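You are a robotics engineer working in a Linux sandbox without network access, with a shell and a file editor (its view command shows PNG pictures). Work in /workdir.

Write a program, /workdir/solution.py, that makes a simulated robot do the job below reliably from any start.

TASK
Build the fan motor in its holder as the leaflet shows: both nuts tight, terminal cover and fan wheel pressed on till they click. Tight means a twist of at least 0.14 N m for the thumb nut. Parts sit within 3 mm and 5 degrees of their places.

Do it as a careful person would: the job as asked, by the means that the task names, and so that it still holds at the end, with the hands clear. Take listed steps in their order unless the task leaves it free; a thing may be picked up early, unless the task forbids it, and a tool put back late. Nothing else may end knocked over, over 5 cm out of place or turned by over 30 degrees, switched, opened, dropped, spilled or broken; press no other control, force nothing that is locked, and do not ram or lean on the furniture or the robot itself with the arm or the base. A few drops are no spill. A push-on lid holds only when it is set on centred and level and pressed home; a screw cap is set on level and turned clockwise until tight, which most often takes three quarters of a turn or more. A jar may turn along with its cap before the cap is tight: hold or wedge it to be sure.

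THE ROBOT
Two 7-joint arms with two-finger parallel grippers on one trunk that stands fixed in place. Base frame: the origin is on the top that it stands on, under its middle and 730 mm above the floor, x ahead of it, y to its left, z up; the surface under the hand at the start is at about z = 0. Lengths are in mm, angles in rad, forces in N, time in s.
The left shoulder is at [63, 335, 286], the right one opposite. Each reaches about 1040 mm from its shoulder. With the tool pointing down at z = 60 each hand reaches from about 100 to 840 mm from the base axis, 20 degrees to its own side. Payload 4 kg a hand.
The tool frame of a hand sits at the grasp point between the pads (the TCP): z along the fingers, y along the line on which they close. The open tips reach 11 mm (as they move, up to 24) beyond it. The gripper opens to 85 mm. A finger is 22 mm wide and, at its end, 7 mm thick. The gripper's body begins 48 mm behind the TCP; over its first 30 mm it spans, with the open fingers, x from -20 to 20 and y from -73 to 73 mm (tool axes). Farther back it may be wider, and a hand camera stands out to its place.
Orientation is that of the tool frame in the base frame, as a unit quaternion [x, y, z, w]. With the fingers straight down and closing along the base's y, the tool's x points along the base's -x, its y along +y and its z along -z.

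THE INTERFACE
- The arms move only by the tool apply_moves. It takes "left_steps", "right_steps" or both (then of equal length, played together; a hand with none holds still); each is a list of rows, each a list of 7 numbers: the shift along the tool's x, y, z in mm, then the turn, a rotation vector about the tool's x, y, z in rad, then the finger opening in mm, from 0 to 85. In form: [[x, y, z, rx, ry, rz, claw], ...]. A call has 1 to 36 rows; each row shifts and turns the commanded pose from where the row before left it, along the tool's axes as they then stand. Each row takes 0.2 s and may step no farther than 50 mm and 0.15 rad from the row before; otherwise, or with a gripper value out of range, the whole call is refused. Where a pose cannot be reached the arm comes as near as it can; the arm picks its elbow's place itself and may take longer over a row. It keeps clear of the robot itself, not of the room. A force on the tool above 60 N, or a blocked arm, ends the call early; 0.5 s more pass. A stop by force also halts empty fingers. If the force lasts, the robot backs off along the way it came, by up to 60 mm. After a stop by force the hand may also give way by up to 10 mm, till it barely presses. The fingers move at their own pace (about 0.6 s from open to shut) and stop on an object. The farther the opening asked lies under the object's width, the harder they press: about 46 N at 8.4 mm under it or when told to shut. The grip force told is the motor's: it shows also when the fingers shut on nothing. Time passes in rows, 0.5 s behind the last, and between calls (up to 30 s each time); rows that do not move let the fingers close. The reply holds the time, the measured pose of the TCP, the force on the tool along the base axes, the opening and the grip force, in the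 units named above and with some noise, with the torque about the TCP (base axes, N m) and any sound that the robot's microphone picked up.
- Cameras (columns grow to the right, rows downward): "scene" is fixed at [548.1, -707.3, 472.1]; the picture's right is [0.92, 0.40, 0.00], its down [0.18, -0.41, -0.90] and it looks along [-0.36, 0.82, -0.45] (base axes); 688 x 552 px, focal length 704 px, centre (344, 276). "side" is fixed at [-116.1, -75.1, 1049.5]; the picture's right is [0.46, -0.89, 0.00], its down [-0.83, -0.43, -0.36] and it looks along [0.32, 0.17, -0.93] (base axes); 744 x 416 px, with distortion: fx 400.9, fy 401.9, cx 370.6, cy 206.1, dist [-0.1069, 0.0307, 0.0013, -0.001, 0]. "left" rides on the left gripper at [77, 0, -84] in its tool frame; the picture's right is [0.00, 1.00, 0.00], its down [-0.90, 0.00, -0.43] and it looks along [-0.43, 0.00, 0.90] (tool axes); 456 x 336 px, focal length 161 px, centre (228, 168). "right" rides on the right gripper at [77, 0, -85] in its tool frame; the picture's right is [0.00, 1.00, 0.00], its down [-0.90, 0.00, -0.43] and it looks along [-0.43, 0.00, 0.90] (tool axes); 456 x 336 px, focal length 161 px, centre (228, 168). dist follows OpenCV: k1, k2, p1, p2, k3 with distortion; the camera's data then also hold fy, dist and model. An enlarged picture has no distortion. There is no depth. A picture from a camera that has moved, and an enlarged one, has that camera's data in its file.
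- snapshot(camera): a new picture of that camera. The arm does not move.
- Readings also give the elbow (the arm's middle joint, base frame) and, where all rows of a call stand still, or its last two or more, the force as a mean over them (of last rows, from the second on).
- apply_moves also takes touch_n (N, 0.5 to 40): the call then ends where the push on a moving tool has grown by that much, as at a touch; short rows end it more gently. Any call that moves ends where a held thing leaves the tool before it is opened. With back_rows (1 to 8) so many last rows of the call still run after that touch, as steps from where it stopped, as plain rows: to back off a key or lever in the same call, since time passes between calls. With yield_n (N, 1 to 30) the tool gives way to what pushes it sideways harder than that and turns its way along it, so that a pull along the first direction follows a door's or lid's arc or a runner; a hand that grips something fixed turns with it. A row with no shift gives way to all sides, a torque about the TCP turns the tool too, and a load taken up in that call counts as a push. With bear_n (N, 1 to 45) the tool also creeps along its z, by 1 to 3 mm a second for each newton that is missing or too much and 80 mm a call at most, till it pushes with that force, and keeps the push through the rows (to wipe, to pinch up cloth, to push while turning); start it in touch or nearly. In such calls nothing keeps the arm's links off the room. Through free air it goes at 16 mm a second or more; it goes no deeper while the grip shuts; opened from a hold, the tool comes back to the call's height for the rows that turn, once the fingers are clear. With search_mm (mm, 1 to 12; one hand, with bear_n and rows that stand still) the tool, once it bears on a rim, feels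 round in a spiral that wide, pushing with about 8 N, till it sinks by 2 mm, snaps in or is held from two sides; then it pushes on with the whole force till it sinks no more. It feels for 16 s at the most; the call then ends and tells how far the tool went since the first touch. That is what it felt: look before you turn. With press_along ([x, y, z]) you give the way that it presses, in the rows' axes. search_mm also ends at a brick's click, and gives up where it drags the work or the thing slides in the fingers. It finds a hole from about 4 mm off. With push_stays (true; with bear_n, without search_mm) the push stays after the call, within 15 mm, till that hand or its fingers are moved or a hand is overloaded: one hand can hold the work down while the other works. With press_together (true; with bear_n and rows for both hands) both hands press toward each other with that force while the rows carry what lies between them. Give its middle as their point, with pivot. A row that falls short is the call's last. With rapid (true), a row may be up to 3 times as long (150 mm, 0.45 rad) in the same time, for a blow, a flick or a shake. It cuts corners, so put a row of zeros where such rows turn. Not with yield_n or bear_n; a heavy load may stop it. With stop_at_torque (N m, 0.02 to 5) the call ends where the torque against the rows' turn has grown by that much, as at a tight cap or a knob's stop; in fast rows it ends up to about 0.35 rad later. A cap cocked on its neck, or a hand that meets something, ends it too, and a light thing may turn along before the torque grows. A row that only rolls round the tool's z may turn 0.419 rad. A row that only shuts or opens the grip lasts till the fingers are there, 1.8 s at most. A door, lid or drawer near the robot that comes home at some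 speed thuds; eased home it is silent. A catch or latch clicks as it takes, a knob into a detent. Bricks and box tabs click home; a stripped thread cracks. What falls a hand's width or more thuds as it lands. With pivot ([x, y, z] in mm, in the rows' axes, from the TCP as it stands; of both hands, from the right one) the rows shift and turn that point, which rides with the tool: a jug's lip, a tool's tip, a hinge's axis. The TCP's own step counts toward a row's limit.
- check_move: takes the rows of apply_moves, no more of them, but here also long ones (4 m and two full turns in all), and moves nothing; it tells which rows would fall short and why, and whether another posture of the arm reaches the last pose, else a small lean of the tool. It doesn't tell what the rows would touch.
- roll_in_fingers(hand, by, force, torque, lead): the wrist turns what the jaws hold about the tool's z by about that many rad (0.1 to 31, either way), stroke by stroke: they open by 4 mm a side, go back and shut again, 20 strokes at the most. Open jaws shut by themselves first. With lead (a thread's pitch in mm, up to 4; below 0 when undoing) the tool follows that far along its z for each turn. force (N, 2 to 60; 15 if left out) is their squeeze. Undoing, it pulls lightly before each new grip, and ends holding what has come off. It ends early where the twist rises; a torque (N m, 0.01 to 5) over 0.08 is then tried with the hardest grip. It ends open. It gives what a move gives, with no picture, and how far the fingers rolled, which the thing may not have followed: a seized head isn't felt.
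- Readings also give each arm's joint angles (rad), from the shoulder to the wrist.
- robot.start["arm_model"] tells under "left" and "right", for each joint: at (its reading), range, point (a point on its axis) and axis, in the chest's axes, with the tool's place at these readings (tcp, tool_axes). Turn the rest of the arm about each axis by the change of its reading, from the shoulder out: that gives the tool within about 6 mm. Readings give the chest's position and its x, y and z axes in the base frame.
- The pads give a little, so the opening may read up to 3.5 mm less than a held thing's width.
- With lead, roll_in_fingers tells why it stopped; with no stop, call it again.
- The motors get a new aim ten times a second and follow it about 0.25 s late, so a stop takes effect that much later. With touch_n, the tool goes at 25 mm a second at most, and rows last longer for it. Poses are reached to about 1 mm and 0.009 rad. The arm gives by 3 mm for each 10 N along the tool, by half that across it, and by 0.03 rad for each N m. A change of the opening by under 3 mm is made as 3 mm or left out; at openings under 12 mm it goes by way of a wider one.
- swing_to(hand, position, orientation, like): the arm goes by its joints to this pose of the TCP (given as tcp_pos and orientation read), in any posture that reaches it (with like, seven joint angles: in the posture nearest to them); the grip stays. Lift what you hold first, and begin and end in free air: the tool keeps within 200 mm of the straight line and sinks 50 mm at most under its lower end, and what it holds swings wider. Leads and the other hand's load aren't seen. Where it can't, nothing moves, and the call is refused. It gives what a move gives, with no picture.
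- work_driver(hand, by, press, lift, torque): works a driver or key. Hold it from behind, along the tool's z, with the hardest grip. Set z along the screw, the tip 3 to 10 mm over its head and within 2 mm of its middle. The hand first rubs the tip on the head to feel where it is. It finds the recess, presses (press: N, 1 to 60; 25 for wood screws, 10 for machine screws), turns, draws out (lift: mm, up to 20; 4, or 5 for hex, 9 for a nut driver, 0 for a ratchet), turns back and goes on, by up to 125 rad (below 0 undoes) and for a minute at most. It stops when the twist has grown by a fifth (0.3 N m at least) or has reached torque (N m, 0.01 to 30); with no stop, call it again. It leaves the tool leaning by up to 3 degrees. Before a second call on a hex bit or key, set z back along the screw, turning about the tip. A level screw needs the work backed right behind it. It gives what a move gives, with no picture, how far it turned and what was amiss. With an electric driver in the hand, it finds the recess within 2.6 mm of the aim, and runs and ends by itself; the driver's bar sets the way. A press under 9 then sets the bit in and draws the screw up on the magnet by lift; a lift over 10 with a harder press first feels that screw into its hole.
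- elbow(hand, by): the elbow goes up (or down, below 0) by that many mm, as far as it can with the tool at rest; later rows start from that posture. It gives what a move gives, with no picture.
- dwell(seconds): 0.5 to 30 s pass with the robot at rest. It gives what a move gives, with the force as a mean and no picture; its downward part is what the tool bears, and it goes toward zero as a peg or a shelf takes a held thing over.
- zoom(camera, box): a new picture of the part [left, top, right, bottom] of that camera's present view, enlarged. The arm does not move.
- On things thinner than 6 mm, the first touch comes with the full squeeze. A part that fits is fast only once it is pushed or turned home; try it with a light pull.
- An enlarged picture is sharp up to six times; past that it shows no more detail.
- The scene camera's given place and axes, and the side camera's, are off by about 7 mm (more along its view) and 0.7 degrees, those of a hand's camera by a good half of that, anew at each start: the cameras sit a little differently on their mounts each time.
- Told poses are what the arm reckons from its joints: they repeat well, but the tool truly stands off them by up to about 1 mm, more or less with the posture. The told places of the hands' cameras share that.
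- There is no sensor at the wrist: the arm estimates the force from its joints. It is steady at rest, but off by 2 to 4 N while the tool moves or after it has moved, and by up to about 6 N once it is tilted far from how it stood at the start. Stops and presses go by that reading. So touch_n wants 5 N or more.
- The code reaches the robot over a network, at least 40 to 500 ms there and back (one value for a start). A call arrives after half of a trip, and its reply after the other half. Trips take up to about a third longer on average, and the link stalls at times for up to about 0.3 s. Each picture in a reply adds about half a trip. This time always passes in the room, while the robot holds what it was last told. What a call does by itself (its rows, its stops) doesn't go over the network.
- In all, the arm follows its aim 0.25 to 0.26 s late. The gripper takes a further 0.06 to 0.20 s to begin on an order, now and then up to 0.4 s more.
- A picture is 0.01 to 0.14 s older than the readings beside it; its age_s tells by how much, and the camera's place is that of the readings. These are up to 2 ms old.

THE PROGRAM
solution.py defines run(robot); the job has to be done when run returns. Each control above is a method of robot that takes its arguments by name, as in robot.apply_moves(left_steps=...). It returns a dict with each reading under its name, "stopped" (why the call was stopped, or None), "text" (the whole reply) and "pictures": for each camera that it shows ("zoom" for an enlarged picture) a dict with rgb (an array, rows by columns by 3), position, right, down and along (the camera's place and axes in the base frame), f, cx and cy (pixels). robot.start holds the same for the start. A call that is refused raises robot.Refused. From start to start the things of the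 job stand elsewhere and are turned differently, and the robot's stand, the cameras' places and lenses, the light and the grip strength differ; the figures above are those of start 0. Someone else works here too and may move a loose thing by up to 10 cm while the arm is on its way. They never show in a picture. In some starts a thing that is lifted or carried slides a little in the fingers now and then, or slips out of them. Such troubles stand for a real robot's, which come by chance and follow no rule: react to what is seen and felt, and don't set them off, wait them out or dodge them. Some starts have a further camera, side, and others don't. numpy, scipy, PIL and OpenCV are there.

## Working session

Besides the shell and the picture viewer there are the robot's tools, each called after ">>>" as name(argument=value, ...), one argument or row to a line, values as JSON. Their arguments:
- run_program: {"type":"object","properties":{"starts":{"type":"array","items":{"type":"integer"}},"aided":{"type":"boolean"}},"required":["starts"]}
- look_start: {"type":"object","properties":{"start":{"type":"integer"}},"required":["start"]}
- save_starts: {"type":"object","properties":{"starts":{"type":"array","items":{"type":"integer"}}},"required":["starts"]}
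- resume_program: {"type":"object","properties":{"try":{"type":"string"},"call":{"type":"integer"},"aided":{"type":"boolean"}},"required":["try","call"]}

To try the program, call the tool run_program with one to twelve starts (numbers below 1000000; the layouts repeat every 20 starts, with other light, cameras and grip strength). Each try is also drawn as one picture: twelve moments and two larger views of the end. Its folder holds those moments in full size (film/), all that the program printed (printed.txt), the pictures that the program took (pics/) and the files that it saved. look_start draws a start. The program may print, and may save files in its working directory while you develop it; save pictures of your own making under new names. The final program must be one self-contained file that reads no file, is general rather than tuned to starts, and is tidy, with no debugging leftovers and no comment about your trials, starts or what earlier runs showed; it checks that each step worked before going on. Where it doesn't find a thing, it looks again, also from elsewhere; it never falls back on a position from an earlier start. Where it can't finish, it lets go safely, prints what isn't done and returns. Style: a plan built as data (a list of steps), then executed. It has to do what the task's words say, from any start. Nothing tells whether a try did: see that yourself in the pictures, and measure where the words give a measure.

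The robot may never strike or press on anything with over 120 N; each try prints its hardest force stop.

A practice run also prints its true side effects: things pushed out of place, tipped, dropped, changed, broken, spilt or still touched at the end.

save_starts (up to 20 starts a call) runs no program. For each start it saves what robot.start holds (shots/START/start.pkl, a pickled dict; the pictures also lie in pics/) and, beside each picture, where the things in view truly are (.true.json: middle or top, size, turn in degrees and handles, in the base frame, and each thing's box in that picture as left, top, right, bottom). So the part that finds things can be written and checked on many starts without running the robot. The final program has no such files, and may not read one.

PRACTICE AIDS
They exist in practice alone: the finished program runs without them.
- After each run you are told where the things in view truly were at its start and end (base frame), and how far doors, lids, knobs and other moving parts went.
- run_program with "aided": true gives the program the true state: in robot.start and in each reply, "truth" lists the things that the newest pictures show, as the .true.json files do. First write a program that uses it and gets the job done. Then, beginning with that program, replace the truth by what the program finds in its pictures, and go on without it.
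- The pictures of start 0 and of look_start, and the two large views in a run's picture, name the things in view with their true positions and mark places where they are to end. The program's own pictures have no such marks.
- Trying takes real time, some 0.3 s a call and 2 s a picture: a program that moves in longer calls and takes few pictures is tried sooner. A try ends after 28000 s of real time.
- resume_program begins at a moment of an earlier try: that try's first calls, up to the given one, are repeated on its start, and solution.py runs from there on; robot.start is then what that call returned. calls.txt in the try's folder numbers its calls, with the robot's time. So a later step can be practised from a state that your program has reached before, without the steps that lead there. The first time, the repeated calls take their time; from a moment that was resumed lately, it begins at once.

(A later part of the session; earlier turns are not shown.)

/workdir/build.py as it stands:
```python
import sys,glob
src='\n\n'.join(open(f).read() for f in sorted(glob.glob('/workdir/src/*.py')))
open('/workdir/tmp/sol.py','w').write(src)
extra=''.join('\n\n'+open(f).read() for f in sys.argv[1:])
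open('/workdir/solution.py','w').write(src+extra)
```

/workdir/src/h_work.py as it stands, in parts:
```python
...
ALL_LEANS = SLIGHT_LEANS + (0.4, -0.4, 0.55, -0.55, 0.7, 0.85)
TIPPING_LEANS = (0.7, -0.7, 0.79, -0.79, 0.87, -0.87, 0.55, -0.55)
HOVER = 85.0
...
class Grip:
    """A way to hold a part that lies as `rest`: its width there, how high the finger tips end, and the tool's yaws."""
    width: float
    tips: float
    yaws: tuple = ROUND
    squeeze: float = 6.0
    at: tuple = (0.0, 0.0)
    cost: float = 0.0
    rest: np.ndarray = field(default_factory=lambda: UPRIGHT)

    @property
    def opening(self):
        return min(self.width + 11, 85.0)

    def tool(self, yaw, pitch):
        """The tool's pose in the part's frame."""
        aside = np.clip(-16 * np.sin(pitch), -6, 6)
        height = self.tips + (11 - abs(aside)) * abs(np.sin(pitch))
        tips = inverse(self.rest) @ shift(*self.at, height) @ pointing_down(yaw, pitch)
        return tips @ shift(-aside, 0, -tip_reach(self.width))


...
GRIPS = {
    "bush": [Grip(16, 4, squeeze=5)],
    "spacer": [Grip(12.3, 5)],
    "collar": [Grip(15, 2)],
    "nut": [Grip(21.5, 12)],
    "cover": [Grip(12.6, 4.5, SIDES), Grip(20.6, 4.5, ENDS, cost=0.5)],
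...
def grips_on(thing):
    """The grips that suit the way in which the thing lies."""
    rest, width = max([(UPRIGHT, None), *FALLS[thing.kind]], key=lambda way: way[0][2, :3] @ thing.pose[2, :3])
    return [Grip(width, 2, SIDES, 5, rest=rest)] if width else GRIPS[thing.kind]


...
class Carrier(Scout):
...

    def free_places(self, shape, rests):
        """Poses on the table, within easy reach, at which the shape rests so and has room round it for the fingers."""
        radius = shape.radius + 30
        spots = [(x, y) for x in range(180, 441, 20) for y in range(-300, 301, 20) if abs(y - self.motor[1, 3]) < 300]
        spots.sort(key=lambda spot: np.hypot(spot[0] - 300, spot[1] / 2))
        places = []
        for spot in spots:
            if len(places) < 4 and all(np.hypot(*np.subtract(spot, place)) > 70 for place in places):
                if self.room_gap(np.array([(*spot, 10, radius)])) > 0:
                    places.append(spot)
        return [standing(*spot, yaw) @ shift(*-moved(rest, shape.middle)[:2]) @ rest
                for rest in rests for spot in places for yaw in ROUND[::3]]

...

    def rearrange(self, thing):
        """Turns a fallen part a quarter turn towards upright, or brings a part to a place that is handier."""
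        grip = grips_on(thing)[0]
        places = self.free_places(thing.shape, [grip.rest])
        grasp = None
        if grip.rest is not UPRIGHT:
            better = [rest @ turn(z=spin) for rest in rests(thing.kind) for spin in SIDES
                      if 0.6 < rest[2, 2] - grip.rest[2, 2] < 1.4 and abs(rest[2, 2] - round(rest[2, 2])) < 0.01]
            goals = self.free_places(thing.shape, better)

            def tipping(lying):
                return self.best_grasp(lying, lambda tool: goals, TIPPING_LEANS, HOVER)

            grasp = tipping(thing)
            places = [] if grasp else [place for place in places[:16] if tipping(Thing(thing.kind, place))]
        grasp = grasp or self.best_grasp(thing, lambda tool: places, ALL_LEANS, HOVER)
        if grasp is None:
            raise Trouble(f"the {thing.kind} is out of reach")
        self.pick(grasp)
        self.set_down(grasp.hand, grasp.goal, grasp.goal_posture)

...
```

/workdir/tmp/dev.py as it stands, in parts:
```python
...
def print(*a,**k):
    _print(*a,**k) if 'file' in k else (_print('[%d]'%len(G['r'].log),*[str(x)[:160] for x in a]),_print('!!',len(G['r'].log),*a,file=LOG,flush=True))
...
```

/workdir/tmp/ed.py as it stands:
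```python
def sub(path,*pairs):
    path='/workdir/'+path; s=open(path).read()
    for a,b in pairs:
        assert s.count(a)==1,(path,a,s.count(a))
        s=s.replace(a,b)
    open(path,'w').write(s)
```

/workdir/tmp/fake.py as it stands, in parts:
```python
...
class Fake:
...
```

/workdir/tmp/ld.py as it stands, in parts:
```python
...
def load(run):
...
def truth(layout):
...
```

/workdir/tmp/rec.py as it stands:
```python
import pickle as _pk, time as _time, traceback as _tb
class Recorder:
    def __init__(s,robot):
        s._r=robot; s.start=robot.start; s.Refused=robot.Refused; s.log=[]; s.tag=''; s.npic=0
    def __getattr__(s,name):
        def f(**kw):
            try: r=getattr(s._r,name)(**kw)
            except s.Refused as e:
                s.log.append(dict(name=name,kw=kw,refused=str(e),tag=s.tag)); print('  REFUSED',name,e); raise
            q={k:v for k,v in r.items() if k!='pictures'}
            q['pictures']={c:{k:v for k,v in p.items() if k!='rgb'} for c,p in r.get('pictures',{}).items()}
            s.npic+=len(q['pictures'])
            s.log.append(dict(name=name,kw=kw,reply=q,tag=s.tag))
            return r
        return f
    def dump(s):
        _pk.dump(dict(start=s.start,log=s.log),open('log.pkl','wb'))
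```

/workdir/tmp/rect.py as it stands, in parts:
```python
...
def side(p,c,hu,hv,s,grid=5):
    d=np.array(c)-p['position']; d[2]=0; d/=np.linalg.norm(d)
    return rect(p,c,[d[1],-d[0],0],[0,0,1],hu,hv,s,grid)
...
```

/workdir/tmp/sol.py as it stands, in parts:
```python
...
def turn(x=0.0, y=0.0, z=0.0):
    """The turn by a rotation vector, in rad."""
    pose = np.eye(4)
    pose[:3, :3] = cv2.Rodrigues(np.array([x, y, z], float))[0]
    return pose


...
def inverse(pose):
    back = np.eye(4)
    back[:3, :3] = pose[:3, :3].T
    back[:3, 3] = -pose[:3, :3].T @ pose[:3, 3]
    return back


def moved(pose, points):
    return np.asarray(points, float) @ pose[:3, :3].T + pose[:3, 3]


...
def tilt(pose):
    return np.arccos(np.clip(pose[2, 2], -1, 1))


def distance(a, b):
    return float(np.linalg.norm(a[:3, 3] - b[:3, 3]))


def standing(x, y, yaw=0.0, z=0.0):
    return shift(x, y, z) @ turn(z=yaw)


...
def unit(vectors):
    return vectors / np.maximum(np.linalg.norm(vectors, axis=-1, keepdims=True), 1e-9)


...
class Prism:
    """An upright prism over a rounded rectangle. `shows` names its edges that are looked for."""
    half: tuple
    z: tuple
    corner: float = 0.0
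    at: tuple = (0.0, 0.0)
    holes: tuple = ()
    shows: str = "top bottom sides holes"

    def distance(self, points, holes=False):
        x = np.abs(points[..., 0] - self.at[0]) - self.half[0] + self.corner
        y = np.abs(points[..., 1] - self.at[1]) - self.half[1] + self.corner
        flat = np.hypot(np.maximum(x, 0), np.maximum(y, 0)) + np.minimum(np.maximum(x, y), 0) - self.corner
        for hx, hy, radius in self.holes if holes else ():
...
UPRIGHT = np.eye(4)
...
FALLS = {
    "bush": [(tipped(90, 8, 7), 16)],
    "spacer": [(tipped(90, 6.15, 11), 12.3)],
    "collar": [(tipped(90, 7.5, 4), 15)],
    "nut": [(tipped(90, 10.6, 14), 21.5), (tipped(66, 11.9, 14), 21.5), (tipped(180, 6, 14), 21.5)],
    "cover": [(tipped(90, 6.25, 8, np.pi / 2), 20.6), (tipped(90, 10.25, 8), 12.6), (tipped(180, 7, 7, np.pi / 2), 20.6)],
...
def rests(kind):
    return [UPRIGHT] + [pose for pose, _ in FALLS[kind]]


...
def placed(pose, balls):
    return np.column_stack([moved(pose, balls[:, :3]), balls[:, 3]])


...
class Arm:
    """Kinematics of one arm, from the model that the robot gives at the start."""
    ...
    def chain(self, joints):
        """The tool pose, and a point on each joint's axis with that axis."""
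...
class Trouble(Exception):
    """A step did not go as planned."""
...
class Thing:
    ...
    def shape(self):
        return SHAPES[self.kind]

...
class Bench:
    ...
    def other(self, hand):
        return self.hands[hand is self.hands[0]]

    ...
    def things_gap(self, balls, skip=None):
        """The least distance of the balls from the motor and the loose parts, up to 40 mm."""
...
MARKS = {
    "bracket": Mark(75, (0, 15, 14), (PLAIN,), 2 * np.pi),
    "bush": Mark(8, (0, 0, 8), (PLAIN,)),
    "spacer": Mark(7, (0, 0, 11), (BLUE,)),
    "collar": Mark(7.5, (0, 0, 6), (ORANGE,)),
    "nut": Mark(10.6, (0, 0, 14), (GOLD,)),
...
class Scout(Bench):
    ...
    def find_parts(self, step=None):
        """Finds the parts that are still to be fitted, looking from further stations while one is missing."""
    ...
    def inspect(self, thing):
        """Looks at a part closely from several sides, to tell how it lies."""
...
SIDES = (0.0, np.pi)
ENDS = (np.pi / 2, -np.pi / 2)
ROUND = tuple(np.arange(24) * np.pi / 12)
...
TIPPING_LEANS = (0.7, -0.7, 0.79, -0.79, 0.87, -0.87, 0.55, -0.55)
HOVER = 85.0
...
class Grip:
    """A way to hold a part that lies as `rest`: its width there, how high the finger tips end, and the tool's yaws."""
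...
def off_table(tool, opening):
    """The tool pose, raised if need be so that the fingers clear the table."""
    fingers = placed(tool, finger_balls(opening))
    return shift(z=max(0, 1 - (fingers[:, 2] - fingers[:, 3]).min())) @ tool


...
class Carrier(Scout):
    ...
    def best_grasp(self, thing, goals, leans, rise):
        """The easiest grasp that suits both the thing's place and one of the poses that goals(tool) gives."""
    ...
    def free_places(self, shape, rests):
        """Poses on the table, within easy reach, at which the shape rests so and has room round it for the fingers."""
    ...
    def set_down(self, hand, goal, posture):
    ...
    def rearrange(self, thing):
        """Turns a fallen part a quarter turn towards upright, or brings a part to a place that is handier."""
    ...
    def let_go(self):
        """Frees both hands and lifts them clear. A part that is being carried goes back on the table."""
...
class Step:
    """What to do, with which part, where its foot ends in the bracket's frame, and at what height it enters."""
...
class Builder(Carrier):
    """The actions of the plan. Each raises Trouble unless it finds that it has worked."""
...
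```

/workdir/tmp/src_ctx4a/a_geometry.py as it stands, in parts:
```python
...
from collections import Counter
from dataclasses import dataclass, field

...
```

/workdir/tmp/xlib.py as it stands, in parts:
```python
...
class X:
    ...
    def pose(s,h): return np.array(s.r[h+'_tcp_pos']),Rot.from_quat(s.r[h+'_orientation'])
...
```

```bash
cd /workdir && cat > tmp/e2.py <<'E'
# experiment: lay parts down by hand, then find them and stand them up again
GROUPS=[[('nut',[0,2]),('bush',[0]),('rotor',[0])],[('cover',[0,2]),('spacer',[0]),('fan',[0])],[('bridge',[0,1]),('collar',[0]),('nut',[1])],[('strap',[0,1]),('cover',[1]),('rotor',[1])]]
def _group():
    k=0
    while True:
        try: _os.mkdir(f'/workdir/tmp/lock/{k}'); return GROUPS[k%4]
        except FileExistsError: k+=1
def _tr(kind):
    for e in G['r'].log[::-1]:
        T=[(t['centre'],t.get('size')) for t in e.get('reply',{}).get('truth') or [] if kind in t['name']]
        if T: return T
_go=grips_on
def topple(B,step):
    global grips_on
    G['grp']=G.get('grp') or _group()
    for kind,ways in G['grp']:
        for w in ways:
            t=[x for x in B.loose if x.kind==kind][-1]; rest,width=FALLS[kind][w]
            if t.pose[2,2]>.99 and width:
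                yaws=ROUND if not MARKS[kind].period else ENDS if width in(76,20.6) else SIDES
                grips_on=lambda th:[Grip(width,{'rotor':14,'nut':9}.get(kind,2),yaws,5)]
            goals=B.free_places(t.shape,[rest@turn(z=s) for s in ((0,np.pi) if MARKS[kind].period==np.pi else (0,))])
            g=B.best_grasp(t,lambda tool:[x for x in goals if kind=='fan' or abs((x@tool)[2,1])<.05],TIPPING_LEANS+(0,0.2)*(kind=='fan'),HOVER); grips_on=_go
            if g is None: P('NO TOPPLE',kind,w); break
            try:
                B.pick(g); B.set_down(g.hand,g.goal,g.goal_posture); t=B.loose[-1]; want=t.pose
                P('LAID',kind,w,t.middle); B.inspect(t); P('  truth',_tr(kind))
                if abs(t.pose[2,:3]@want[2,:3])<.9 or abs(t.pose[2,2]-want[2,2])>.5: t.pose=want; P('  WRONG')
            except Trouble as e: P('!!',e); B.let_go()
def recover(B,step):
    B.find_parts()
    for kind,ways in G['grp']:
        for t in [x for x in B.loose if x.kind==kind]:
            try:
                for n in range(4):
                    B.inspect(t); P('  truth',_tr(kind))
                    if t.pose[2,2]>.8: break
                    c=_time.process_time(); B.rearrange(t); t=B.loose[-1]; P('  cpu',_time.process_time()-c)
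            except Trouble as e: P('!!',e); B.let_go()
Builder.topple=topple; Builder.recover=recover
KINDS=[s.kind for s in PLAN if s.action=='slide_on']
_B=Builder.__init__
Builder.__init__=lambda s,r,k:_B(s,r,KINDS)
PLAN=PLAN[:2]+[Step('topple'),Step('recover')]
E
cat > tmp/dry3.py <<'E'
# planner-only test of rearranging
import sys,time; sys.path.insert(0,'/workdir/tmp')
import ld, sol
from fake import *
L=int(sys.argv[1]); T=ld.truth(L); rng=np.random.default_rng(L)
B=Builder(Fake(pickle.load(open(f'/workdir/shots/{L}/start.pkl','rb'))),[]); B.motor=[P for k,P in T if k=='bracket'][0]
base=[Thing(k,P) for k,P in T if k!='bracket']
def pick(g): B.loose.remove(g.thing); out.append(f"{g.hand.side[0]}{180-np.degrees(tilt(g.thing.pose@g.tool)):.0f}>{180-np.degrees(tilt(g.goal@g.tool)):.0f}+{(off_table(g.goal@g.tool,g.grip.width)-g.goal@g.tool)[2,3]:.0f}"); B.k=g.thing.kind
def sd(h,goal,p): B.loose.append(Thing(B.k,goal))
B.pick=pick; B.set_down=sd
for kind in FALLS:
  for rest,w in FALLS[kind]:
    res=[]
    for rep in range(3):
        B.loose=list(base); t=[x for x in base if x.kind==kind][0]; B.loose.remove(t)
        while True:
            f=rng.uniform(0,.7); xy=t.pose[:2,3]*(1-f)+B.motor[:2,3]*f+rng.normal(0,15,2); u=Thing(kind,standing(*xy,rng.uniform(0,7))@rest)
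            if B.things_gap(placed(u.pose,u.shape.balls))>0: break
        B.loose.append(u); out=[]; t0=time.time()
        try:
            for n in range(5):
                if B.loose[-1].pose[2,2]>.8: break
                B.rearrange(B.loose[-1])
        except Trouble as e: out.append(f'FAIL{xy.round()} gap{B.things_gap(placed(u.pose,u.shape.balls),u):.0f}')
        res.append(' '.join(out)+f' ({time.time()-t0:.0f}s)')
    print(kind,round(np.degrees(tilt(rest))),' | '.join(res),flush=True)
E
python build.py && (python tmp/dry3.py 0 > tmp/o1.txt 2>&1 & python tmp/dry3.py 5 > tmp/o2.txt 2>&1; wait; cat tmp/o1.txt tmp/o2.txt)
```

```text
bush 90 r0>0+0 r40>50+6 (16s) | l40>50+6 (1s) | r0>0+0 l40>50+6 (16s)
spacer 90 r40>50+2 (1s) | r40>50+2 (1s) | l40>50+2 (1s)
collar 90 l40>50+9 (1s) | l0>0+0 l40>50+9 (16s) | r45>45+8 (1s)
nut 90 r40>50+0 (1s) | l45>45+0 (1s) | l45>45+0 (1s)
nut 66 FAIL[317. 252.] gap40 (4s) | FAIL[318. 209.] gap12 (4s) | FAIL[339. 202.] gap6 (4s)
nut 180 l0>0+0 l40>50+2 FAIL[307. 214.] gap17 (16s) | FAIL[334. 198.] gap2 (14s) | l40>50+2 l40>50+0 (1s)
cover 90 r40>50+5 (1s) | r40>50+5 (1s) | r40>50+5 (2s)
cover 90 r40>50+5 (1s) | r40>50+5 (1s) | l0>0+0 l40>50+5 (17s)
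cover 180 r40>50+6 FAIL[290.   4.] gap21 (1s) | r40>50+6 FAIL[282. -11.] gap40 (1s) | l40>50+6 l40>50+5 (2s)
bridge 90 l40>50+9 (1s) | l40>50+9 (1s) | l40>50+9 (1s)
bridge 180 l40>50+2 r0>0+0 r40>50+9 (13s) | r40>50+2 r40>50+9 (2s) | l40>50+2 r0>0+0 r40>50+9 (13s)
strap 90 l40>50+9 (1s) | r40>50+9 (1s) | r40>50+9 (1s)
strap 180 r40>50+2 r40>50+9 (2s) | r40>50+2 FAIL[180. -33.] gap36 (1s) | r40>50+2 FAIL[179. -61.] gap27 (2s)
rotor 90 FAIL[353. 222.] gap5 (12s) | FAIL[371. 282.] gap2 (11s) | l40>50+0 (1s)
rotor 105 FAIL[378. 289.] gap5 (8s) | FAIL[416. 376.] gap40 (9s) | FAIL[359. 221.] gap0 (9s)
fan 30  (0s) |  (0s) |  (0s)
Traceback (most recent call last):
  File "/workdir/tmp/dry3.py", line 6, in <module>
    B=Builder(Fake(pickle.load(open(f'/workdir/shots/{L}/start.pkl','rb'))),[]); B.motor=[P for k,P in T if k=='bracket'][0]
                                                                                         ~~~~~~~~~~~~~~~~~~~~~~~~~~~~~~~~^^^
IndexError: list index out of range
```

```bash
cd /workdir && python - <<'E'
import sys,re; sys.path.insert(0,'tmp')
from ed import sub
s=open('src/h_work.py').read()
a=s.index("    def rearrange"); b=s.index("        if grasp is None:\n            raise Trouble(f\"the {thing.kind} is out of reach\")")
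s=s[:a]+'''    def rearrange(self, thing):
        """Stands a part upright at a handy place. Failing that, lays it so that this can be done next."""
        def grasp_to(start, goals):
            leans = ALL_LEANS if start.pose[2, 2] > 0.8 else TIPPING_LEANS
            return self.best_grasp(start, lambda tool: goals, leans, HOVER)

        upright = self.free_places(thing.shape, [UPRIGHT])
        grasp = grasp_to(thing, upright)
        if grasp is None and thing.pose[2, 2] < 0.8:
            on_side = [rest for rest in rests(thing.kind) if abs(rest[2, 2]) < 0.01]
            places = [place for place in self.free_places(thing.shape, on_side, 2)
                      if grasp_to(Thing(thing.kind, place), upright)]
            grasp = (grasp_to(thing, places + [place @ turn(z=np.pi) for place in places])
                     or grasp_to(thing, self.free_places(thing.shape, [grips_on(thing)[0].rest])))
'''+s[b:]
open('src/h_work.py','w').write(s)
sub('src/h_work.py',
("TIPPING_LEANS = (0.7, -0.7, 0.79, -0.79, 0.87, -0.87, 0.55, -0.55)","TIPPING_LEANS = ALL_LEANS + (-0.7, -0.79, -0.87, 0.79)"),
("def free_places(self, shape, rests):","def free_places(self, shape, rests, count=4):"),
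("len(places) < 4 and","len(places) < count and"),
('''    rest, width = max([(UPRIGHT, None), *FALLS[thing.kind]], key=lambda way: way[0][2, :3] @ thing.pose[2, :3])
    return [Grip(width, 2, SIDES, 5, rest=rest)] if width else GRIPS[thing.kind]
''','''    ways = [(UPRIGHT, None)] + [(rest @ turn(z=spin), width) for rest, width in FALLS[thing.kind] for spin in SIDES]
    rest, width = max(ways, key=lambda way: way[0][2, :3] @ thing.pose[2, :3])
    grips = [Grip(width, 2, SIDES, 5, rest=rest)] if width else GRIPS[thing.kind]
    return grips + [replace(grip, slack=4.5, cost=grip.cost + 3) for grip in grips]
'''),
("    cost: float = 0.0\n    rest:","    cost: float = 0.0\n    slack: float = 11.0\n    rest:"),
("min(self.width + 11, 85.0)","min(self.width + self.slack, 85.0)"))
sub('src/a_geometry.py',("dataclass, field","dataclass, field, replace"))
sub('tmp/dry3.py',("[P for k,P in T if k=='bracket'][0]","([P for k,P in T if k=='bracket'] or [standing(239,60,-np.pi/2)])[0]"))
E
python build.py && (python tmp/dry3.py 0 > tmp/o1.txt 2>&1 & python tmp/dry3.py 5 > tmp/o2.txt 2>&1; wait; cat tmp/o1.txt tmp/o2.txt)
```

```text
Still running in the background as job /tmp/bash_jobs.1000/36ecd0159135 (pid 5795).
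```

```bash
cd /workdir && cat tmp/o1.txt tmp/o2.txt
```

```text
bush 90 r0>0+0 r40>50+6 (16s) | l40>50+6 (1s) | r0>0+0 l40>50+6 (16s)
spacer 90 r40>50+2 (1s) | r40>50+2 (1s) | l40>50+2 (1s)
collar 90 l40>50+9 (1s) | l0>0+0 l40>50+9 (18s) | r45>45+8 (1s)
nut 90 r40>50+0 (1s) | l45>45+0 (1s) | l45>45+0 (1s)
nut 66 l11>55+1 (0s) | l11>55+1 (0s) | l23>43+0 (0s)
nut 180 l0>0+0 l40>50+2 l40>50+0 (32s) | FAIL[334. 198.] gap2 (16s) | l40>50+2 l40>50+0 (16s)
cover 90 r40>50+5 (1s) | r40>50+5 (1s) | r40>50+5 (1s)
cover 90 r40>50+5 (1s) | r40>50+5 (1s) | l0>0+0 l40>50+5 (30s)
cover 180 r40>50+6 r40>50+5 (31s) | r40>50+6 r40>50+5 (29s) | l40>50+6 l40>50+5 (30s)
bridge 90 l40>50+9 (1s) | l40>50+9 (1s) | l40>50+9 (1s)
bridge 180 l40>50+2 l49>41+7 (17s) | r40>50+2 r40>50+9 (17s) | l40>50+2 l49>41+7 (17s)
strap 90 l40>50+9 (1s) | r40>50+9 (1s) | r40>50+9 (1s)
strap 180 r40>50+2 r40>50+9 (19s) | r40>50+2 r40>50+9 (19s) | l40>50+2 l49>41+7 (19s)
rotor 90 FAIL[353. 222.] gap5 (13s) | FAIL[371. 282.] gap2 (12s) | l40>50+0 (1s)
rotor 105 l0>15+2 l40>50+0 (12s) | l0>15+2 r40>50+0 (13s) | l0>15+2 r40>50+0 (13s)
fan 30  (0s) |  (0s) |  (0s)
bush 90 r40>50+6 (1s) | l0>0+0 l40>50+6 (16s) | l0>0+0 l40>50+6 (16s)
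spacer 90 r0>0+0 r40>50+2 (17s) | r0>0+0 r40>50+2 (16s) | r0>0+0 r40>50+2 (15s)
collar 90 FAIL[166.   1.] gap7 (15s) | l23>23+0 l40>50+9 (16s) | r0>0+0 r40>50+9 (16s)
nut 90 l40>50+0 (1s) | r40>50+0 (1s) | l40>50+0 (1s)
nut 66 r11>55+1 (1s) | l40>26+0 (1s) | r11>55+1 (0s)
nut 180 l40>50+2 l45>45+0 (15s) | r40>50+2 r40>50+0 (17s) | l40>50+2 l40>50+0 (16s)
cover 90 l0>0+0 l40>50+5 (31s) | r0>0+0 r40>50+5 (31s) | l0>0+0 r40>50+5 (31s)
cover 90 l0>0+0 r40>50+5 (31s) | l49>41+3 (1s) | r40>50+5 (1s)
cover 180 l40>50+6 l45>45+4 (31s) | l40>40+0 r40>50+6 r40>50+5 (63s) | l40>50+6 l45>45+4 (30s)
bridge 90 FAIL[140. 268.] gap40 (16s) | r23>23+0 r49>41+7 (17s) | FAIL[192. 178.] gap4 (17s)
bridge 180 r40>50+2 r49>41+7 (18s) | l49>41+0 l40>50+9 (17s) | r40>50+2 r49>41+7 (17s)
strap 90 l40>50+9 (1s) | l0>0+0 r40>50+9 (16s) | r40>50+9 (1s)
```

```bash
cd /workdir && kill -- -$(cat /tmp/bash_jobs.1000/36ecd0159135/pid) 2>/dev/null; python - <<'E'
import sys,re; sys.path.insert(0,'tmp')
from ed import sub
sub('src/h_work.py',
('''    return grips + [replace(''','''    if abs(rest[2, 2]) < 0.01:
        grips.append(Grip(thing.shape.height, 2, ENDS, 5, moved(rest, thing.shape.middle)[:2], 1.0, rest=rest))
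    return grips + [replace('''),
('''        if grasp is None:
            raise Trouble(f"the {thing.kind} is out of reach")
''','''        if grasp is None:
            beside = [other for other in self.loose if other is not thing and other.pose[2, 2] > 0.8
                      and other.shape.distance(moved(inverse(other.pose), thing.middle)) < thing.shape.radius + 35]
            grasp = next(filter(None, (grasp_to(other, self.free_places(other.shape, [UPRIGHT])) for other in beside)), None)
        if grasp is None:
            raise Trouble(f"the {thing.kind} is out of reach")
'''))
E
rm -rf tmp/lock; mkdir tmp/lock; python build.py tmp/rec.py tmp/dev.py tmp/e2.py
```

```text
(no output)
```

>>> run_program(
  starts=[2,4,6,7],
  aided=true,
)

```text
start 2: the program ran to its end; ended at 591 s after 211 calls; force stops 0; side effects: fan nut0 is still touched; picture: runs/018_start2/film.png
truly, at the start (base frame, mm): rubber bush middle [191.0, 164.0, 6.0], turned 39.0 degrees; blue spacer middle [277.0, -99.0, 10.0], turned -140.0 degrees; rubber bush middle [298.0, 255.0, 6.0], turned 124.0 degrees; blue spacer middle [318.0, -57.0, 10.0], turned 156.0 degrees; grey bearing bridge middle [311.0, 374.0, 7.0], turned 146.0 degrees; stator middle [434.0, 245.0, 15.0], turned -127.0 degrees; rotor middle [297.0, 211.0, 38.0], turned -168.0 degrees; orange thrust collar middle [208.0, -166.0, 4.0], turned 25.0 degrees; gold bearing strap middle [187.0, -285.0, 6.0], turned -34.0 degrees; thumb nut middle [259.0, 105.0, 10.0], turned -149.0 degrees; thumb nut middle [187.0, -34.0, 10.0], turned 25.0 degrees; terminal cover middle [504.0, -51.0, 7.0], turned -146.0 degrees; fan wheel middle [449.0, -232.0, 24.0], turned 57.0 degrees; leaflet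 middle [654.0, 131.0, 133.0], turned -87.0 degrees; fan bracket middle [354.0, 60.0, 49.0], turned -90.0 degrees; fuse carton middle [639.0, -260.0, 18.0], turned -84.0 degrees
truly, at the end (base frame, mm): rubber bush middle [191.0, 164.0, 6.0], turned 39.0 degrees; blue spacer middle [277.0, -99.0, 10.0], turned -140.0 degrees; rubber bush middle [298.0, 255.0, 6.0], turned 124.0 degrees; blue spacer middle [318.0, -57.0, 10.0], turned 156.0 degrees; grey bearing bridge middle [311.0, 374.0, 7.0], turned 146.0 degrees; stator middle [434.0, 245.0, 15.0], turned -127.0 degrees; rotor middle [221.0, 281.0, 15.0], turned 180.0 degrees; orange thrust collar middle [208.0, -166.0, 4.0], turned 25.0 degrees; gold bearing strap middle [187.0, -285.0, 6.0], turned -34.0 degrees; thumb nut middle [342.0, -120.0, 95.0], turned -39.0 degrees; thumb nut middle [187.0, -34.0, 10.0], turned 25.0 degrees; terminal cover middle [504.0, -51.0, 7.0], turned -146.0 degrees; fan wheel middle [449.0, -232.0, 24.0], turned 57.0 degrees; fan bracket middle [354.0, 60.0, 49.0], turned -90.0 degrees; blue microswitch middle [418.0, -375.0, 6.0], turned -82.0 degrees; yellow latch lever middle [354.0, -378.0, 7.0], turned -96.0 degrees
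solution.py:156: RuntimeWarning: divide by zero encountered in scalar divide
  opening = np.arccos(min(1.0, self.corner / span))
[203]   REFUSED swing_to it found no way there; nothing moved
[204]   REFUSED swing_to it found no way there; nothing moved
[204] recover: swing_to was refused: it found no way there; nothing moved
[205]   REFUSED swing_to it found no way there; nothing moved
[205] recover: swing_to was refused: it found no way there; nothing moved
[206]   REFUSED swing_to it found no way there; nothing moved
[206] recover: swing_to was refused: it found no way there; nothing moved
[207]   REFUSED swing_to it found no way there; nothing moved
[207] recover: swing_to was refused: it found no way there; nothing moved
[208]   REFUSED swing_to it found no way there; nothing moved
[208] recover: swing_to was refused: it found no way there; nothing moved
[209]   REFUSED swing_to it found no way there; nothing moved
[209] recover: swing_to was refused: it found no way there; nothing moved
[210]   REFUSED swing_to it found no way there; nothing moved
[210] recover: swing_to was refused: it found no way there; nothing moved
[210] recover failed 7 times. Not done: recover
[211]   REFUSED swing_to it found no way there; nothing moved
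[211] The hands are not parked: swing_to was refused: it found no way there; nothing moved

start 4: the program ran to its end; ended at 686 s after 233 calls; force stops 0; side effects: none; picture: runs/018_start4/film.png
truly, at the start (base frame, mm): rubber bush middle [320.0, -17.0, 6.0], turned -149.0 degrees; blue spacer middle [249.0, 325.0, 10.0], turned -165.0 degrees; rubber bush middle [285.0, 303.0, 6.0], turned -173.0 degrees; blue spacer middle [179.0, -182.0, 10.0], turned -147.0 degrees; grey bearing bridge middle [172.0, 302.0, 7.0], turned -81.0 degrees; stator middle [445.0, 264.0, 15.0], turned -158.0 degrees; rotor middle [402.0, 446.0, 38.0], turned -132.0 degrees; orange thrust collar middle [269.0, -22.0, 4.0], turned 48.0 degrees; gold bearing strap middle [203.0, 121.0, 6.0], turned -20.0 degrees; thumb nut middle [234.0, 176.0, 10.0], turned 8.0 degrees; thumb nut middle [147.0, -67.0, 10.0], turned -154.0 degrees; terminal cover middle [206.0, -84.0, 7.0], turned -98.0 degrees; fan wheel middle [396.0, -197.0, 24.0], turned -76.0 degrees; fan bracket middle [354.0, 110.0, 49.0], turned -90.0 degrees; leaflet middle [640.0, 63.0, 133.0], turned -90.0 degrees; roller carton middle [639.0, 460.0, 28.0], turned -97.0 degrees
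truly, at the end (base frame, mm): rubber bush middle [320.0, -17.0, 6.0], turned -149.0 degrees; blue spacer middle [249.0, 325.0, 10.0], turned -165.0 degrees; rubber bush middle [285.0, 303.0, 6.0], turned -173.0 degrees; blue spacer middle [179.0, -182.0, 10.0], turned -147.0 degrees; grey bearing bridge middle [172.0, 302.0, 7.0], turned -81.0 degrees; stator middle [445.0, 264.0, 15.0], turned -158.0 degrees; rotor middle [402.0, 446.0, 38.0], turned -132.0 degrees; orange thrust collar middle [269.0, -22.0, 4.0], turned 48.0 degrees; gold bearing strap middle [203.0, 121.0, 6.0], turned -20.0 degrees; thumb nut middle [234.0, 176.0, 10.0], turned 8.0 degrees; thumb nut middle [147.0, -67.0, 10.0], turned -154.0 degrees; terminal cover middle [302.0, -80.0, 6.0], turned 91.0 degrees; fan wheel middle [396.0, -197.0, 24.0], turned -76.0 degrees
solution.py:156: RuntimeWarning: divide by zero encountered in scalar divide
  opening = np.arccos(min(1.0, self.corner / span))
[77]   REFUSED swing_to it found no way there; nothing moved
[191]   REFUSED swing_to it found no way there; nothing moved

start 6: the program ran to its end; ended at 544 s after 209 calls; force stops 0; side effects: none; picture: runs/018_start6/film.png
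truly, at the start (base frame, mm): rubber bush middle [263.0, -193.0, 6.0], turned 14.0 degrees; blue spacer middle [141.0, -223.0, 10.0], turned -28.0 degrees; rubber bush middle [201.0, -136.0, 6.0], turned -7.0 degrees; blue spacer middle [394.0, 119.0, 10.0], turned -179.0 degrees; grey bearing bridge middle [480.0, 266.0, 7.0], turned -19.0 degrees; stator middle [281.0, 339.0, 15.0], turned 63.0 degrees; rotor middle [115.0, 261.0, 38.0], turned 17.0 degrees; orange thrust collar middle [274.0, -94.0, 4.0], turned 155.0 degrees; gold bearing strap middle [160.0, 182.0, 6.0], turned -109.0 degrees; thumb nut middle [190.0, 28.0, 10.0], turned -176.0 degrees; thumb nut middle [197.0, -242.0, 10.0], turned -83.0 degrees; terminal cover middle [180.0, -61.0, 7.0], turned -97.0 degrees; fan wheel middle [441.0, -289.0, 24.0], turned -70.0 degrees; fuse carton middle [639.0, -310.0, 18.0], turned -84.0 degrees; leaflet middle [674.0, -22.0, 133.0], turned -93.0 degrees; blue microswitch middle [418.0, -425.0, 6.0], turned -82.0 degrees
truly, at the end (base frame, mm): 
solution.py:156: RuntimeWarning: divide by zero encountered in scalar divide
  opening = np.arccos(min(1.0, self.corner / span))

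start 7: the program ran to its end; ended at 1271 s after 450 calls; force stops 0; side effects: none; picture: runs/018_start7/film.png
truly, at the start (base frame, mm): rubber bush middle [449.0, -132.0, 6.0], turned -141.0 degrees; blue spacer middle [371.0, 113.0, 10.0], turned 87.0 degrees; rubber bush middle [293.0, 224.0, 6.0], turned -135.0 degrees; blue spacer middle [251.0, 21.0, 10.0], turned 69.0 degrees; grey bearing bridge middle [467.0, 88.0, 7.0], turned 106.0 degrees; stator middle [55.0, 219.0, 15.0], turned -5.0 degrees; rotor middle [367.0, 168.0, 38.0], turned 165.0 degrees; orange thrust collar middle [214.0, 9.0, 4.0], turned 174.0 degrees; gold bearing strap middle [390.0, -141.0, 6.0], turned 53.0 degrees; thumb nut middle [485.0, -28.0, 10.0], turned 28.0 degrees; thumb nut middle [497.0, -131.0, 10.0], turned -90.0 degrees; terminal cover middle [218.0, 58.0, 7.0], turned -50.0 degrees; fan wheel middle [84.0, -185.0, 24.0], turned 166.0 degrees; fan bracket middle [354.0, 10.0, 49.0], turned -90.0 degrees; leaflet middle [641.0, 9.0, 133.0], turned -89.0 degrees; fuse carton middle [639.0, -310.0, 18.0], turned -84.0 degrees
truly, at the end (base frame, mm): rubber bush middle [449.0, -132.0, 6.0], turned -141.0 degrees; blue spacer middle [371.0, 113.0, 10.0], turned 87.0 degrees; rubber bush middle [293.0, 224.0, 6.0], turned -135.0 degrees; blue spacer middle [251.0, 21.0, 10.0], turned 69.0 degrees; grey bearing bridge middle [467.0, 88.0, 7.0], turned 106.0 degrees; stator middle [55.0, 219.0, 15.0], turned -5.0 degrees; rotor middle [367.0, 168.0, 38.0], turned 165.0 degrees; orange thrust collar middle [214.0, 9.0, 4.0], turned 174.0 degrees; gold bearing strap middle [390.0, -141.0, 6.0], turned 53.0 degrees; thumb nut middle [485.0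, -28.0, 10.0], turned 28.0 degrees; thumb nut middle [497.0, -131.0, 10.0], turned -90.0 degrees; terminal cover middle [218.0, 58.0, 7.0], turned -50.0 degrees; fan wheel middle [84.0, -185.0, 24.0], turned 166.0 degrees
[65] find bracket: the bracket does not show clearly
[129] find bracket: the bracket does not show clearly
[193] find bracket: the bracket does not show clearly
[257] find bracket: the bracket does not show clearly
[321] find bracket: the bracket does not show clearly
[385] find bracket: the bracket does not show clearly
[449] find bracket: the bracket does not show clearly
[449] find bracket failed 7 times. Not done: find bracket, find parts, topple, recover
```

```bash
cd /workdir && for s in 2 4 6; do echo == $s; grep -vE "^   fit|likeness|holds|^STEP [01]" runs/018_start$s/trace.txt | sed -E 's/the force on the tool changed by as much as was asked; the//; s/ +/ /g; s/\(0.0, 0.0\)//' | cut -c1-190 | awk '!/refused/ || !n++'; done; head -8 runs/018_start7/trace.txt
```

```text
== 2
 stock 4 stator(434,245) collar(209,-167) cover(505,-52) spacer(319,-58) spacer(278,-100) nut(188,-34) nut(259,105) strap(188,-286) bush(191,162) fan(449,-233) bridge(312,373) bush(299,255) 
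STEP 2 topple call 65 t 142.4
 pick nut right [259. 105. 0.] lean 45 45 w 21.5  cost 2.66 call 65 staging
 > 79 set_down {'touch_n': 7} at [ 152.6 -126.8 12.5] F [0.3 1.6 2.1] w 22.0 
LAID nut 0 [ 220. -100. 10.6]
 inspect nut calls 81 92 -> [ 220.1 -100.9 9.9] tilt 91 {(0, np.float64(0.0)): 0.38, (90, np.float64(1.0)): 0.76, (66, np.float64(0.9)): 0.41, (180, np.float64(0.0)): 0.4}
 truth [([220.0, -101.0, 11.0], [22.0, 22.0, 20.0]), ([187.0, -34.0, 10.0], [22.0, 22.0, 20.0])]
 pick nut right [213. -94. 10.] lean 44 45 w 21.5  cost 2.62 call 92 staging
 > 106 set_down {'touch_n': 7} at [180.2 0.6 26. ] F [-0.2 2.4 1.3] w 22.0 
LAID nut 2 [ 340. -120. 10.15]
 inspect nut calls 108 119 -> [ 342.7 -119.8 8.8] tilt 180 {(0, np.float64(0.0)): 0.42, (90, np.float64(1.0)): 0.35, (66, np.float64(0.9)): 0.35, (180, np.float64(0.0)): 0.89}
 truth [([342.0, -120.0, 10.0], [22.0, 22.0, 20.0]), ([187.0, -34.0, 10.0], [22.0, 22.0, 20.0])]
NO TOPPLE bush 0
 pick rotor right [298. 211. 0.] lean 40 50 w 30  cost 2.89 call 119 staging
 > 134 set_down {'touch_n': 7} at [-258.5 -119.1 16.5] F [0.7 0.4 2.4] w 29.6 
LAID rotor 0 [220. 280. 15.]
 inspect rotor calls 136 147 -> [220.6 281.2 15. ] tilt 91 {(0, np.float64(0.0)): 0.34, (90, np.float64(1.0)): 0.55, (105, np.float64(1.0)): 0.41}
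 truth [([221.0, 281.0, 15.0], [30.0, 30.0, 76.0])]
STEP 3 recover call 147 t 417.7
 stock 4 stator(434,244) collar(208,-166) spacer(319,-58) nut(339,-122) nut(188,-33) cover(505,-52) strap(188,-285) spacer(278,-100) bridge(312,373) fan(450,-233) bush(191,163) bush(299,255)
 inspect nut calls 180 191 -> [ 342.7 -119.6 8.9] tilt 180 {(0, np.float64(0.0)): 0.4, (90, np.float64(1.0)): 0.37, (66, np.float64(0.9)): 0.35, (180, np.float64(0.0)): 0.82}
 truth [([342.0, -120.0, 10.0], [22.0, 22.0, 20.0]), ([187.0, -34.0, 10.0], [22.0, 22.0, 20.0])]
 pick nut right [ 343. -120. 19.] lean 40 50 w 21.5  cost 2.54 call 191 staging
!! 203 REFUSED swing_to it found no way there; nothing moved
!! swing_to was refused: it found no way there; nothing moved
!! 204 REFUSED swing_to it found no way there; nothing moved
!! 205 REFUSED swing_to it found no way there; nothing moved
!! 206 REFUSED swing_to it found no way there; nothing moved
!! 207 REFUSED swing_to it found no way there; nothing moved
!! 208 REFUSED swing_to it found no way there; nothing moved
!! 209 REFUSED swing_to it found no way there; nothing moved
!! 210 REFUSED swing_to it found no way there; nothing moved
!! 210 recover failed 7 times. Not done: recover
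!! 211 REFUSED swing_to it found no way there; nothing moved
END t 586.8 cpu 86.26 MB 222
== 4
 stock 4 nut(147,-67) bridge(172,301) stator(445,264) spacer(179,-182) cover(206,-84) collar(269,-22) fan(396,-190) bush(320,-18) spacer(249,324) nut(234,176) bush(284,302) strap(203,120) ro
STEP 2 topple call 65 t 160.1
 pick cover right [206. -84. 0.] lean 40 50 w 20.6  cost 2.45 call 65 staging
!! 77 REFUSED swing_to it found no way there; nothing moved
!! swing_to was refused: it found no way there; nothing moved
 > 81 set_down {'touch_n': 7} at [189. -39.9 -0.4] F [ 0.7 -0.5 1.9] w 20.9 
NO TOPPLE cover 2
NO TOPPLE spacer 0
NO TOPPLE fan 0
STEP 3 recover call 84 t 207.4
 stock 4 strap(203,120) nut(147,-67) bridge(172,301) stator(445,264) cover(300,-80) collar(269,-22) spacer(179,-182) fan(396,-190) bush(320,-18) bush(283,302) nut(234,176) spacer(249,324) ro
 inspect cover calls 118 129 -> [299.5 -79.6 6.1] tilt 179 {(0, np.float64(0.0)): 0.61, (90, np.float64(0.0)): 0.64, (90, np.float64(1.0)): 0.3, (180, np.float64(0.0)): 0.95}
 truth [([299.0, -79.0, 7.0], [21.0, 13.0, 14.0])]
 pick cover left [299. -80. 13.] lean 41 50 w 20.6  cost 2.55 call 129 staging
 > 143 set_down {'touch_n': 7} at [164.3 25.9 12.5] F [0. 1.6 5.4] w 20.9 
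 cpu 51.1
 inspect cover calls 145 155 -> [361.2 -58.9 5.6] tilt 90 {(0, np.float64(0.0)): 0.49, (90, np.float64(0.0)): 0.94, (90, np.float64(1.0)): 0.33, (180, np.float64(0.0)): 0.64}
 truth [([361.0, -59.0, 6.0], [21.0, 13.0, 14.0])]
 pick cover left [366. -54. 6.] lean 40 50 w 20.6  cost 2.91 call 155 staging
 > 168 set_down {'touch_n': 7} at [249.1 -78.9 4. ] F [-0.1 0.8 4.3] w 20.9 
 cpu 1.36
 inspect cover calls 170 180 -> [ 260.8 -138.8 6.6] tilt 179 {(0, np.float64(0.0)): 0.7, (90, np.float64(0.0)): 0.58, (90, np.float64(1.0)): 0.42, (180, np.float64(0.0)): 0.7}
 truth [([261.0, -139.0, 7.0], [21.0, 13.0, 14.0])]
 pick cover left [ 261. -139. 13.] lean 39 50 w 20.6  cost 2.42 call 180 staging
!! 191 REFUSED swing_to it found no way there; nothing moved
 > 195 set_down {'touch_n': 7} at [189.2 -31.7 13.1] F [-2. 2.8 3. ] w 20.9 
 inspect spacer calls 198 209 -> [ 178.2 -181.7 9.5] tilt 0 {(0, np.float64(0.0)): 0.78, (90, np.float64(1.0)): 0.36}
 truth [([249.0, 325.0, 10.0], [12.0, 12.0, 19.0]), ([179.0, -182.0, 10.0], [12.0, 12.0, 19.0])]
 inspect spacer calls 209 220 -> [249. 324.5 9.5] tilt 0 {(0, np.float64(0.0)): 0.77, (90, np.float64(1.0)): 0.3}
 truth [([249.0, 325.0, 10.0], [12.0, 12.0, 19.0]), ([179.0, -182.0, 10.0], [12.0, 12.0, 19.0])]
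 inspect fan calls 220 231 -> [ 396.6 -190.3 23.5] tilt 0 {(0, np.float64(0.0)): 0.82, (30, np.float64(0.4)): 0.3}
 truth [([396.0, -197.0, 24.0], [117.0, 120.0, 48.0])]
END t 686.1 cpu 141.28 MB 221
== 6
 stock 4 cover(180,-61) spacer(395,119) stator(281,339) nut(197,-241) bush(263,-192) spacer(140,-222) bush(201,-136) bridge(480,265) collar(275,-94) nut(191,27) fan(445,-285) rotor(116,262) 
STEP 2 topple call 65 t 147.9
 pick bridge left [480. 265. 0.] lean 40 50 w 76  cost 2.23 call 65 staging
 > 79 set_down {'touch_n': 7} at [154.9 77.1 13.8] F [-2.2 -2.1 -1.3] w 76.0 head pan, tilt: [0.033, 1.065]
LAID bridge 0 [ 420. -140. 11.]
 inspect bridge calls 81 91 -> [ 420.6 -139.5 10.8] tilt 90 {(0, np.float64(0.0)): 0.27, (90, np.float64(0.0)): 0.91, (180, np.float64(0.0)): 0.23}
 truth [([421.0, -140.0, 11.0], [76.0, 22.0, 14.0])]
 pick bridge left [ 416. -144. 11.] lean 40 50 w 76  cost 3.82 call 91 staging
!! the bridge is not where it was seen
 pick collar left [275. -94. 0.] lean 40 50 w 15  cost 2.51 call 96 staging
 > 110 set_down {'touch_n': 7} at [130.5 -21.7 13. ] F [-2.3 -1. 0.5] w 14.0 head pan, tilt: [0.033, 1.065]
LAID collar 0 [ 320. -120. 7.5]
 inspect collar calls 112 122 -> [ 332.7 -119.8 4. ] tilt 0 {(0, np.float64(0.0)): 0.95, (90, np.float64(1.0)): 0.37}
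 truth [([321.0, -120.0, 13.0], [15.0, 15.0, 8.0])]
 WRONG
NO TOPPLE nut 1
STEP 3 recover call 122 t 288.4
 stock 4 spacer(394,119) cover(180,-61) nut(197,-242) collar(333,-121) stator(281,339) bush(201,-136) bush(263,-192) nut(190,27) fan(444,-285) spacer(141,-223) rotor(115,261) strap(160,182) 
 inspect bridge calls 155 166 -> [ 420.7 -139.6 11.1] tilt 90 {(0, np.float64(0.0)): 0.3, (90, np.float64(0.0)): 0.91, (180, np.float64(0.0)): 0.24}
 truth [([421.0, -140.0, 11.0], [76.0, 22.0, 14.0])]
 pick bridge right [ 416. -144. 11.] lean 40 50 w 76  cost 2.5 call 166 staging
!! the bridge is not where it was seen
 inspect collar calls 172 183 -> [ 332.7 -120.1 4. ] tilt 0 {(0, np.float64(0.0)): 0.95, (90, np.float64(1.0)): 0.37}
 truth [([321.0, -120.0, 13.0], [15.0, 15.0, 8.0])]
 inspect nut calls 183 197 -> [ 197.2 -241.7 9.8] tilt 0 {(0, np.float64(0.0)): 0.87, (90, np.float64(1.0)): 0.34, (66, np.float64(0.9)): 0.38, (180, np.float64(0.0)): 0.36}
 truth [([190.0, 28.0, 10.0], [22.0, 22.0, 20.0]), ([197.0, -242.0, 10.0], [22.0, 22.0, 20.0])]
 inspect nut calls 197 207 -> [190.1 28.1 9.8] tilt 0 {(0, np.float64(0.0)): 0.89, (90, np.float64(1.0)): 0.39, (66, np.float64(0.9)): 0.38, (180, np.float64(0.0)): 0.38}
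 truth [([190.0, 28.0, 10.0], [22.0, 22.0, 20.0]), ([197.0, -242.0, 10.0], [22.0, 22.0, 20.0])]
END t 544.1 cpu 61.43 MB 222
STEP 0 find bracket call 0 t 0.0
   fit calibrate pic 49 [-0.18  1.94  1.85] [0.12 0.05 0.29] [-0.28 -0.33] sup 0.88 1899
   fit calibrate pic 65 [ 1.54 -4.28 -0.97] [-0.15 -0.03 -0.38] [0.72 2.2 ] sup 0.53 1891
!! 65 find bracket: the bracket does not show clearly
   fit calibrate pic 113 [-0.33 -0.03 -0.  ] [-0.01 -0.    0.22] [-0.38  0.53] sup 0.86 1897
   fit calibrate pic 129 [ 1.37 -4.1  -1.02] [-0.11  0.02 -0.5 ] [0.53 1.86] sup 0.53 1891
!! 129 find bracket: the bracket does not show clearly
   fit calibrate pic 177 [0.32 0.29 0.15] [ 0.07 -0.04 -0.05] [-0.34  0.43] sup 0.89 1897
```

```bash
cd /workdir && cat > tmp/sw.py <<'E'
import sys,glob; sys.path.insert(0,'/workdir/tmp')
from ld import *
rows=[]
for run in sys.argv[1:]:
    d=pickle.load(open(run+'/log.pkl','rb')); R=dict(d['start']); arms={s:Arm(s,d['start']) for s in('left','right')}; seen=set()
    for i,e in enumerate(d['log'],1):
        if e['name']=='swing_to':
            h=e['kw']['hand']; a=np.array(R[h+'_joint angles']); b=np.array(e['kw']['like'])
            T=[arms[h].chain(q)[0] for q in np.linspace(a,b,40)]; p=np.array([t[:3,3] for t in T]); u=unit(p[-1]-p[0])
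            t=np.clip((p-p[0])@u,0,np.linalg.norm(p[-1]-p[0])); dev=np.linalg.norm(p-p[0]-t[:,None]*u,axis=1).max(); dev2=np.linalg.norm(p-np.linspace(p[0],p[-1],40),axis=1).max(); sink=min(p[0,2],p[-1,2])-p[:,2].min()
            got=np.abs(np.array(e['reply'][h+'_joint angles'])-b).max() if 'reply' in e else -1
            if 'refused' in e and tuple(b.round(2)) not in seen or dev>170 or sink>35 or (got>0.3 and not e['reply']['stopped']):
                seen.add(tuple(b.round(2))); print(run[-7:],i,h,'REF' if 'refused' in e else 'ok ','dev %.0f %.0f sink %.0f got %.2f'%(dev,dev2,sink,got),'dt %.0f'%(e['reply']['time']-R['time']) if 'reply' in e else '',*((a,b,p[0].round(),p[-1].round()) if 'refused' in e else ()))
        R.update(e.get('reply',{}))
E
python tmp/sw.py runs/018_start{2,4,6} runs/017_start2{0,1,3}
```

```text
_start2 77 right ok  dev 80 174 sink 42 got 0.01 dt 9
_start2 203 right REF dev 10 13 sink 8 got -1.00  [ 0.41  0.83  0.02  1.51 -0.27  1.46 -0.27] [-0.02  0.75 -0.36  2.11 -0.67  0.9   2.62] [ 353. -120.  112.] [252. -73. 108.]
_start4 77 right REF dev 72 78 sink 32 got -1.00  [ 0.55  0.65  0.01  1.96 -0.47  1.16 -0.35] [ 1.83  0.74  0.43  2.13  0.48  0.95 -2.6 ] [216. -85. 113.] [ 245. -126.  108.]
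_start4 140 left ok  dev 150 151 sink 48 got 0.07 dt 8
_start4 166 left ok  dev 127 129 sink 54 got 0.02 dt 7
_start4 191 left REF dev 2 3 sink 1 got -1.00  [ 0.75  0.74  0.01  1.72 -0.88  0.96 -0.9 ] [ 0.51  0.82  0.03  1.75 -0.96  1.15  2.54] [ 268. -131.  113.] [314. -65. 108.]
start20 585 left ok  dev 11 12 sink 0 got 0.68 dt 12
start20 602 right ok  dev 11 12 sink 0 got 0.62 dt 12
start20 619 left ok  dev 0 0 sink 0 got 0.46 dt 13
start20 691 left ok  dev 11 12 sink 0 got 0.68 dt 12
start20 708 right ok  dev 11 12 sink 0 got 0.47 dt 12
start20 725 left ok  dev 0 0 sink 0 got 0.50 dt 13
start20 797 left ok  dev 11 12 sink 0 got 0.73 dt 12
start20 814 right ok  dev 11 12 sink 0 got 0.50 dt 12
start20 831 left ok  dev 0 0 sink 0 got 0.50 dt 13
start20 848 right ok  dev 0 0 sink 0 got 0.46 dt 13
start20 903 left ok  dev 11 12 sink 0 got 0.73 dt 12
start20 920 right ok  dev 11 12 sink 0 got 0.73 dt 12
start20 937 left ok  dev 0 0 sink 0 got 0.40 dt 13
start20 954 right ok  dev 0 0 sink 0 got 0.43 dt 13
start21 192 left ok  dev 199 208 sink 0 got 0.01 dt 6
start21 517 left ok  dev 174 177 sink 0 got 0.00 dt 5
start21 579 left ok  dev 11 12 sink 0 got 0.57 dt 14
start21 596 right ok  dev 11 12 sink 0 got 0.73 dt 14
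start21 613 left ok  dev 0 0 sink 0 got 0.48 dt 15
start21 630 right ok  dev 0 0 sink 0 got 0.34 dt 15
start21 685 left ok  dev 11 12 sink 0 got 0.59 dt 14
start21 702 right ok  dev 11 12 sink 0 got 0.48 dt 14
start21 719 left ok  dev 0 0 sink 0 got 0.45 dt 15
start21 736 right ok  dev 0 0 sink 0 got 0.43 dt 15
start21 791 left ok  dev 11 12 sink 0 got 0.73 dt 14
start21 808 right ok  dev 11 12 sink 0 got 0.49 dt 14
start21 825 left ok  dev 0 0 sink 0 got 0.33 dt 15
start21 897 left ok  dev 11 12 sink 0 got 0.72 dt 14
start21 914 right ok  dev 11 12 sink 0 got 0.64 dt 14
start21 931 left ok  dev 0 0 sink 0 got 0.44 dt 15
start21 948 right ok  dev 0 0 sink 0 got 0.43 dt 15
start23 332 left ok  dev 178 180 sink 0 got 0.02 dt 4
```

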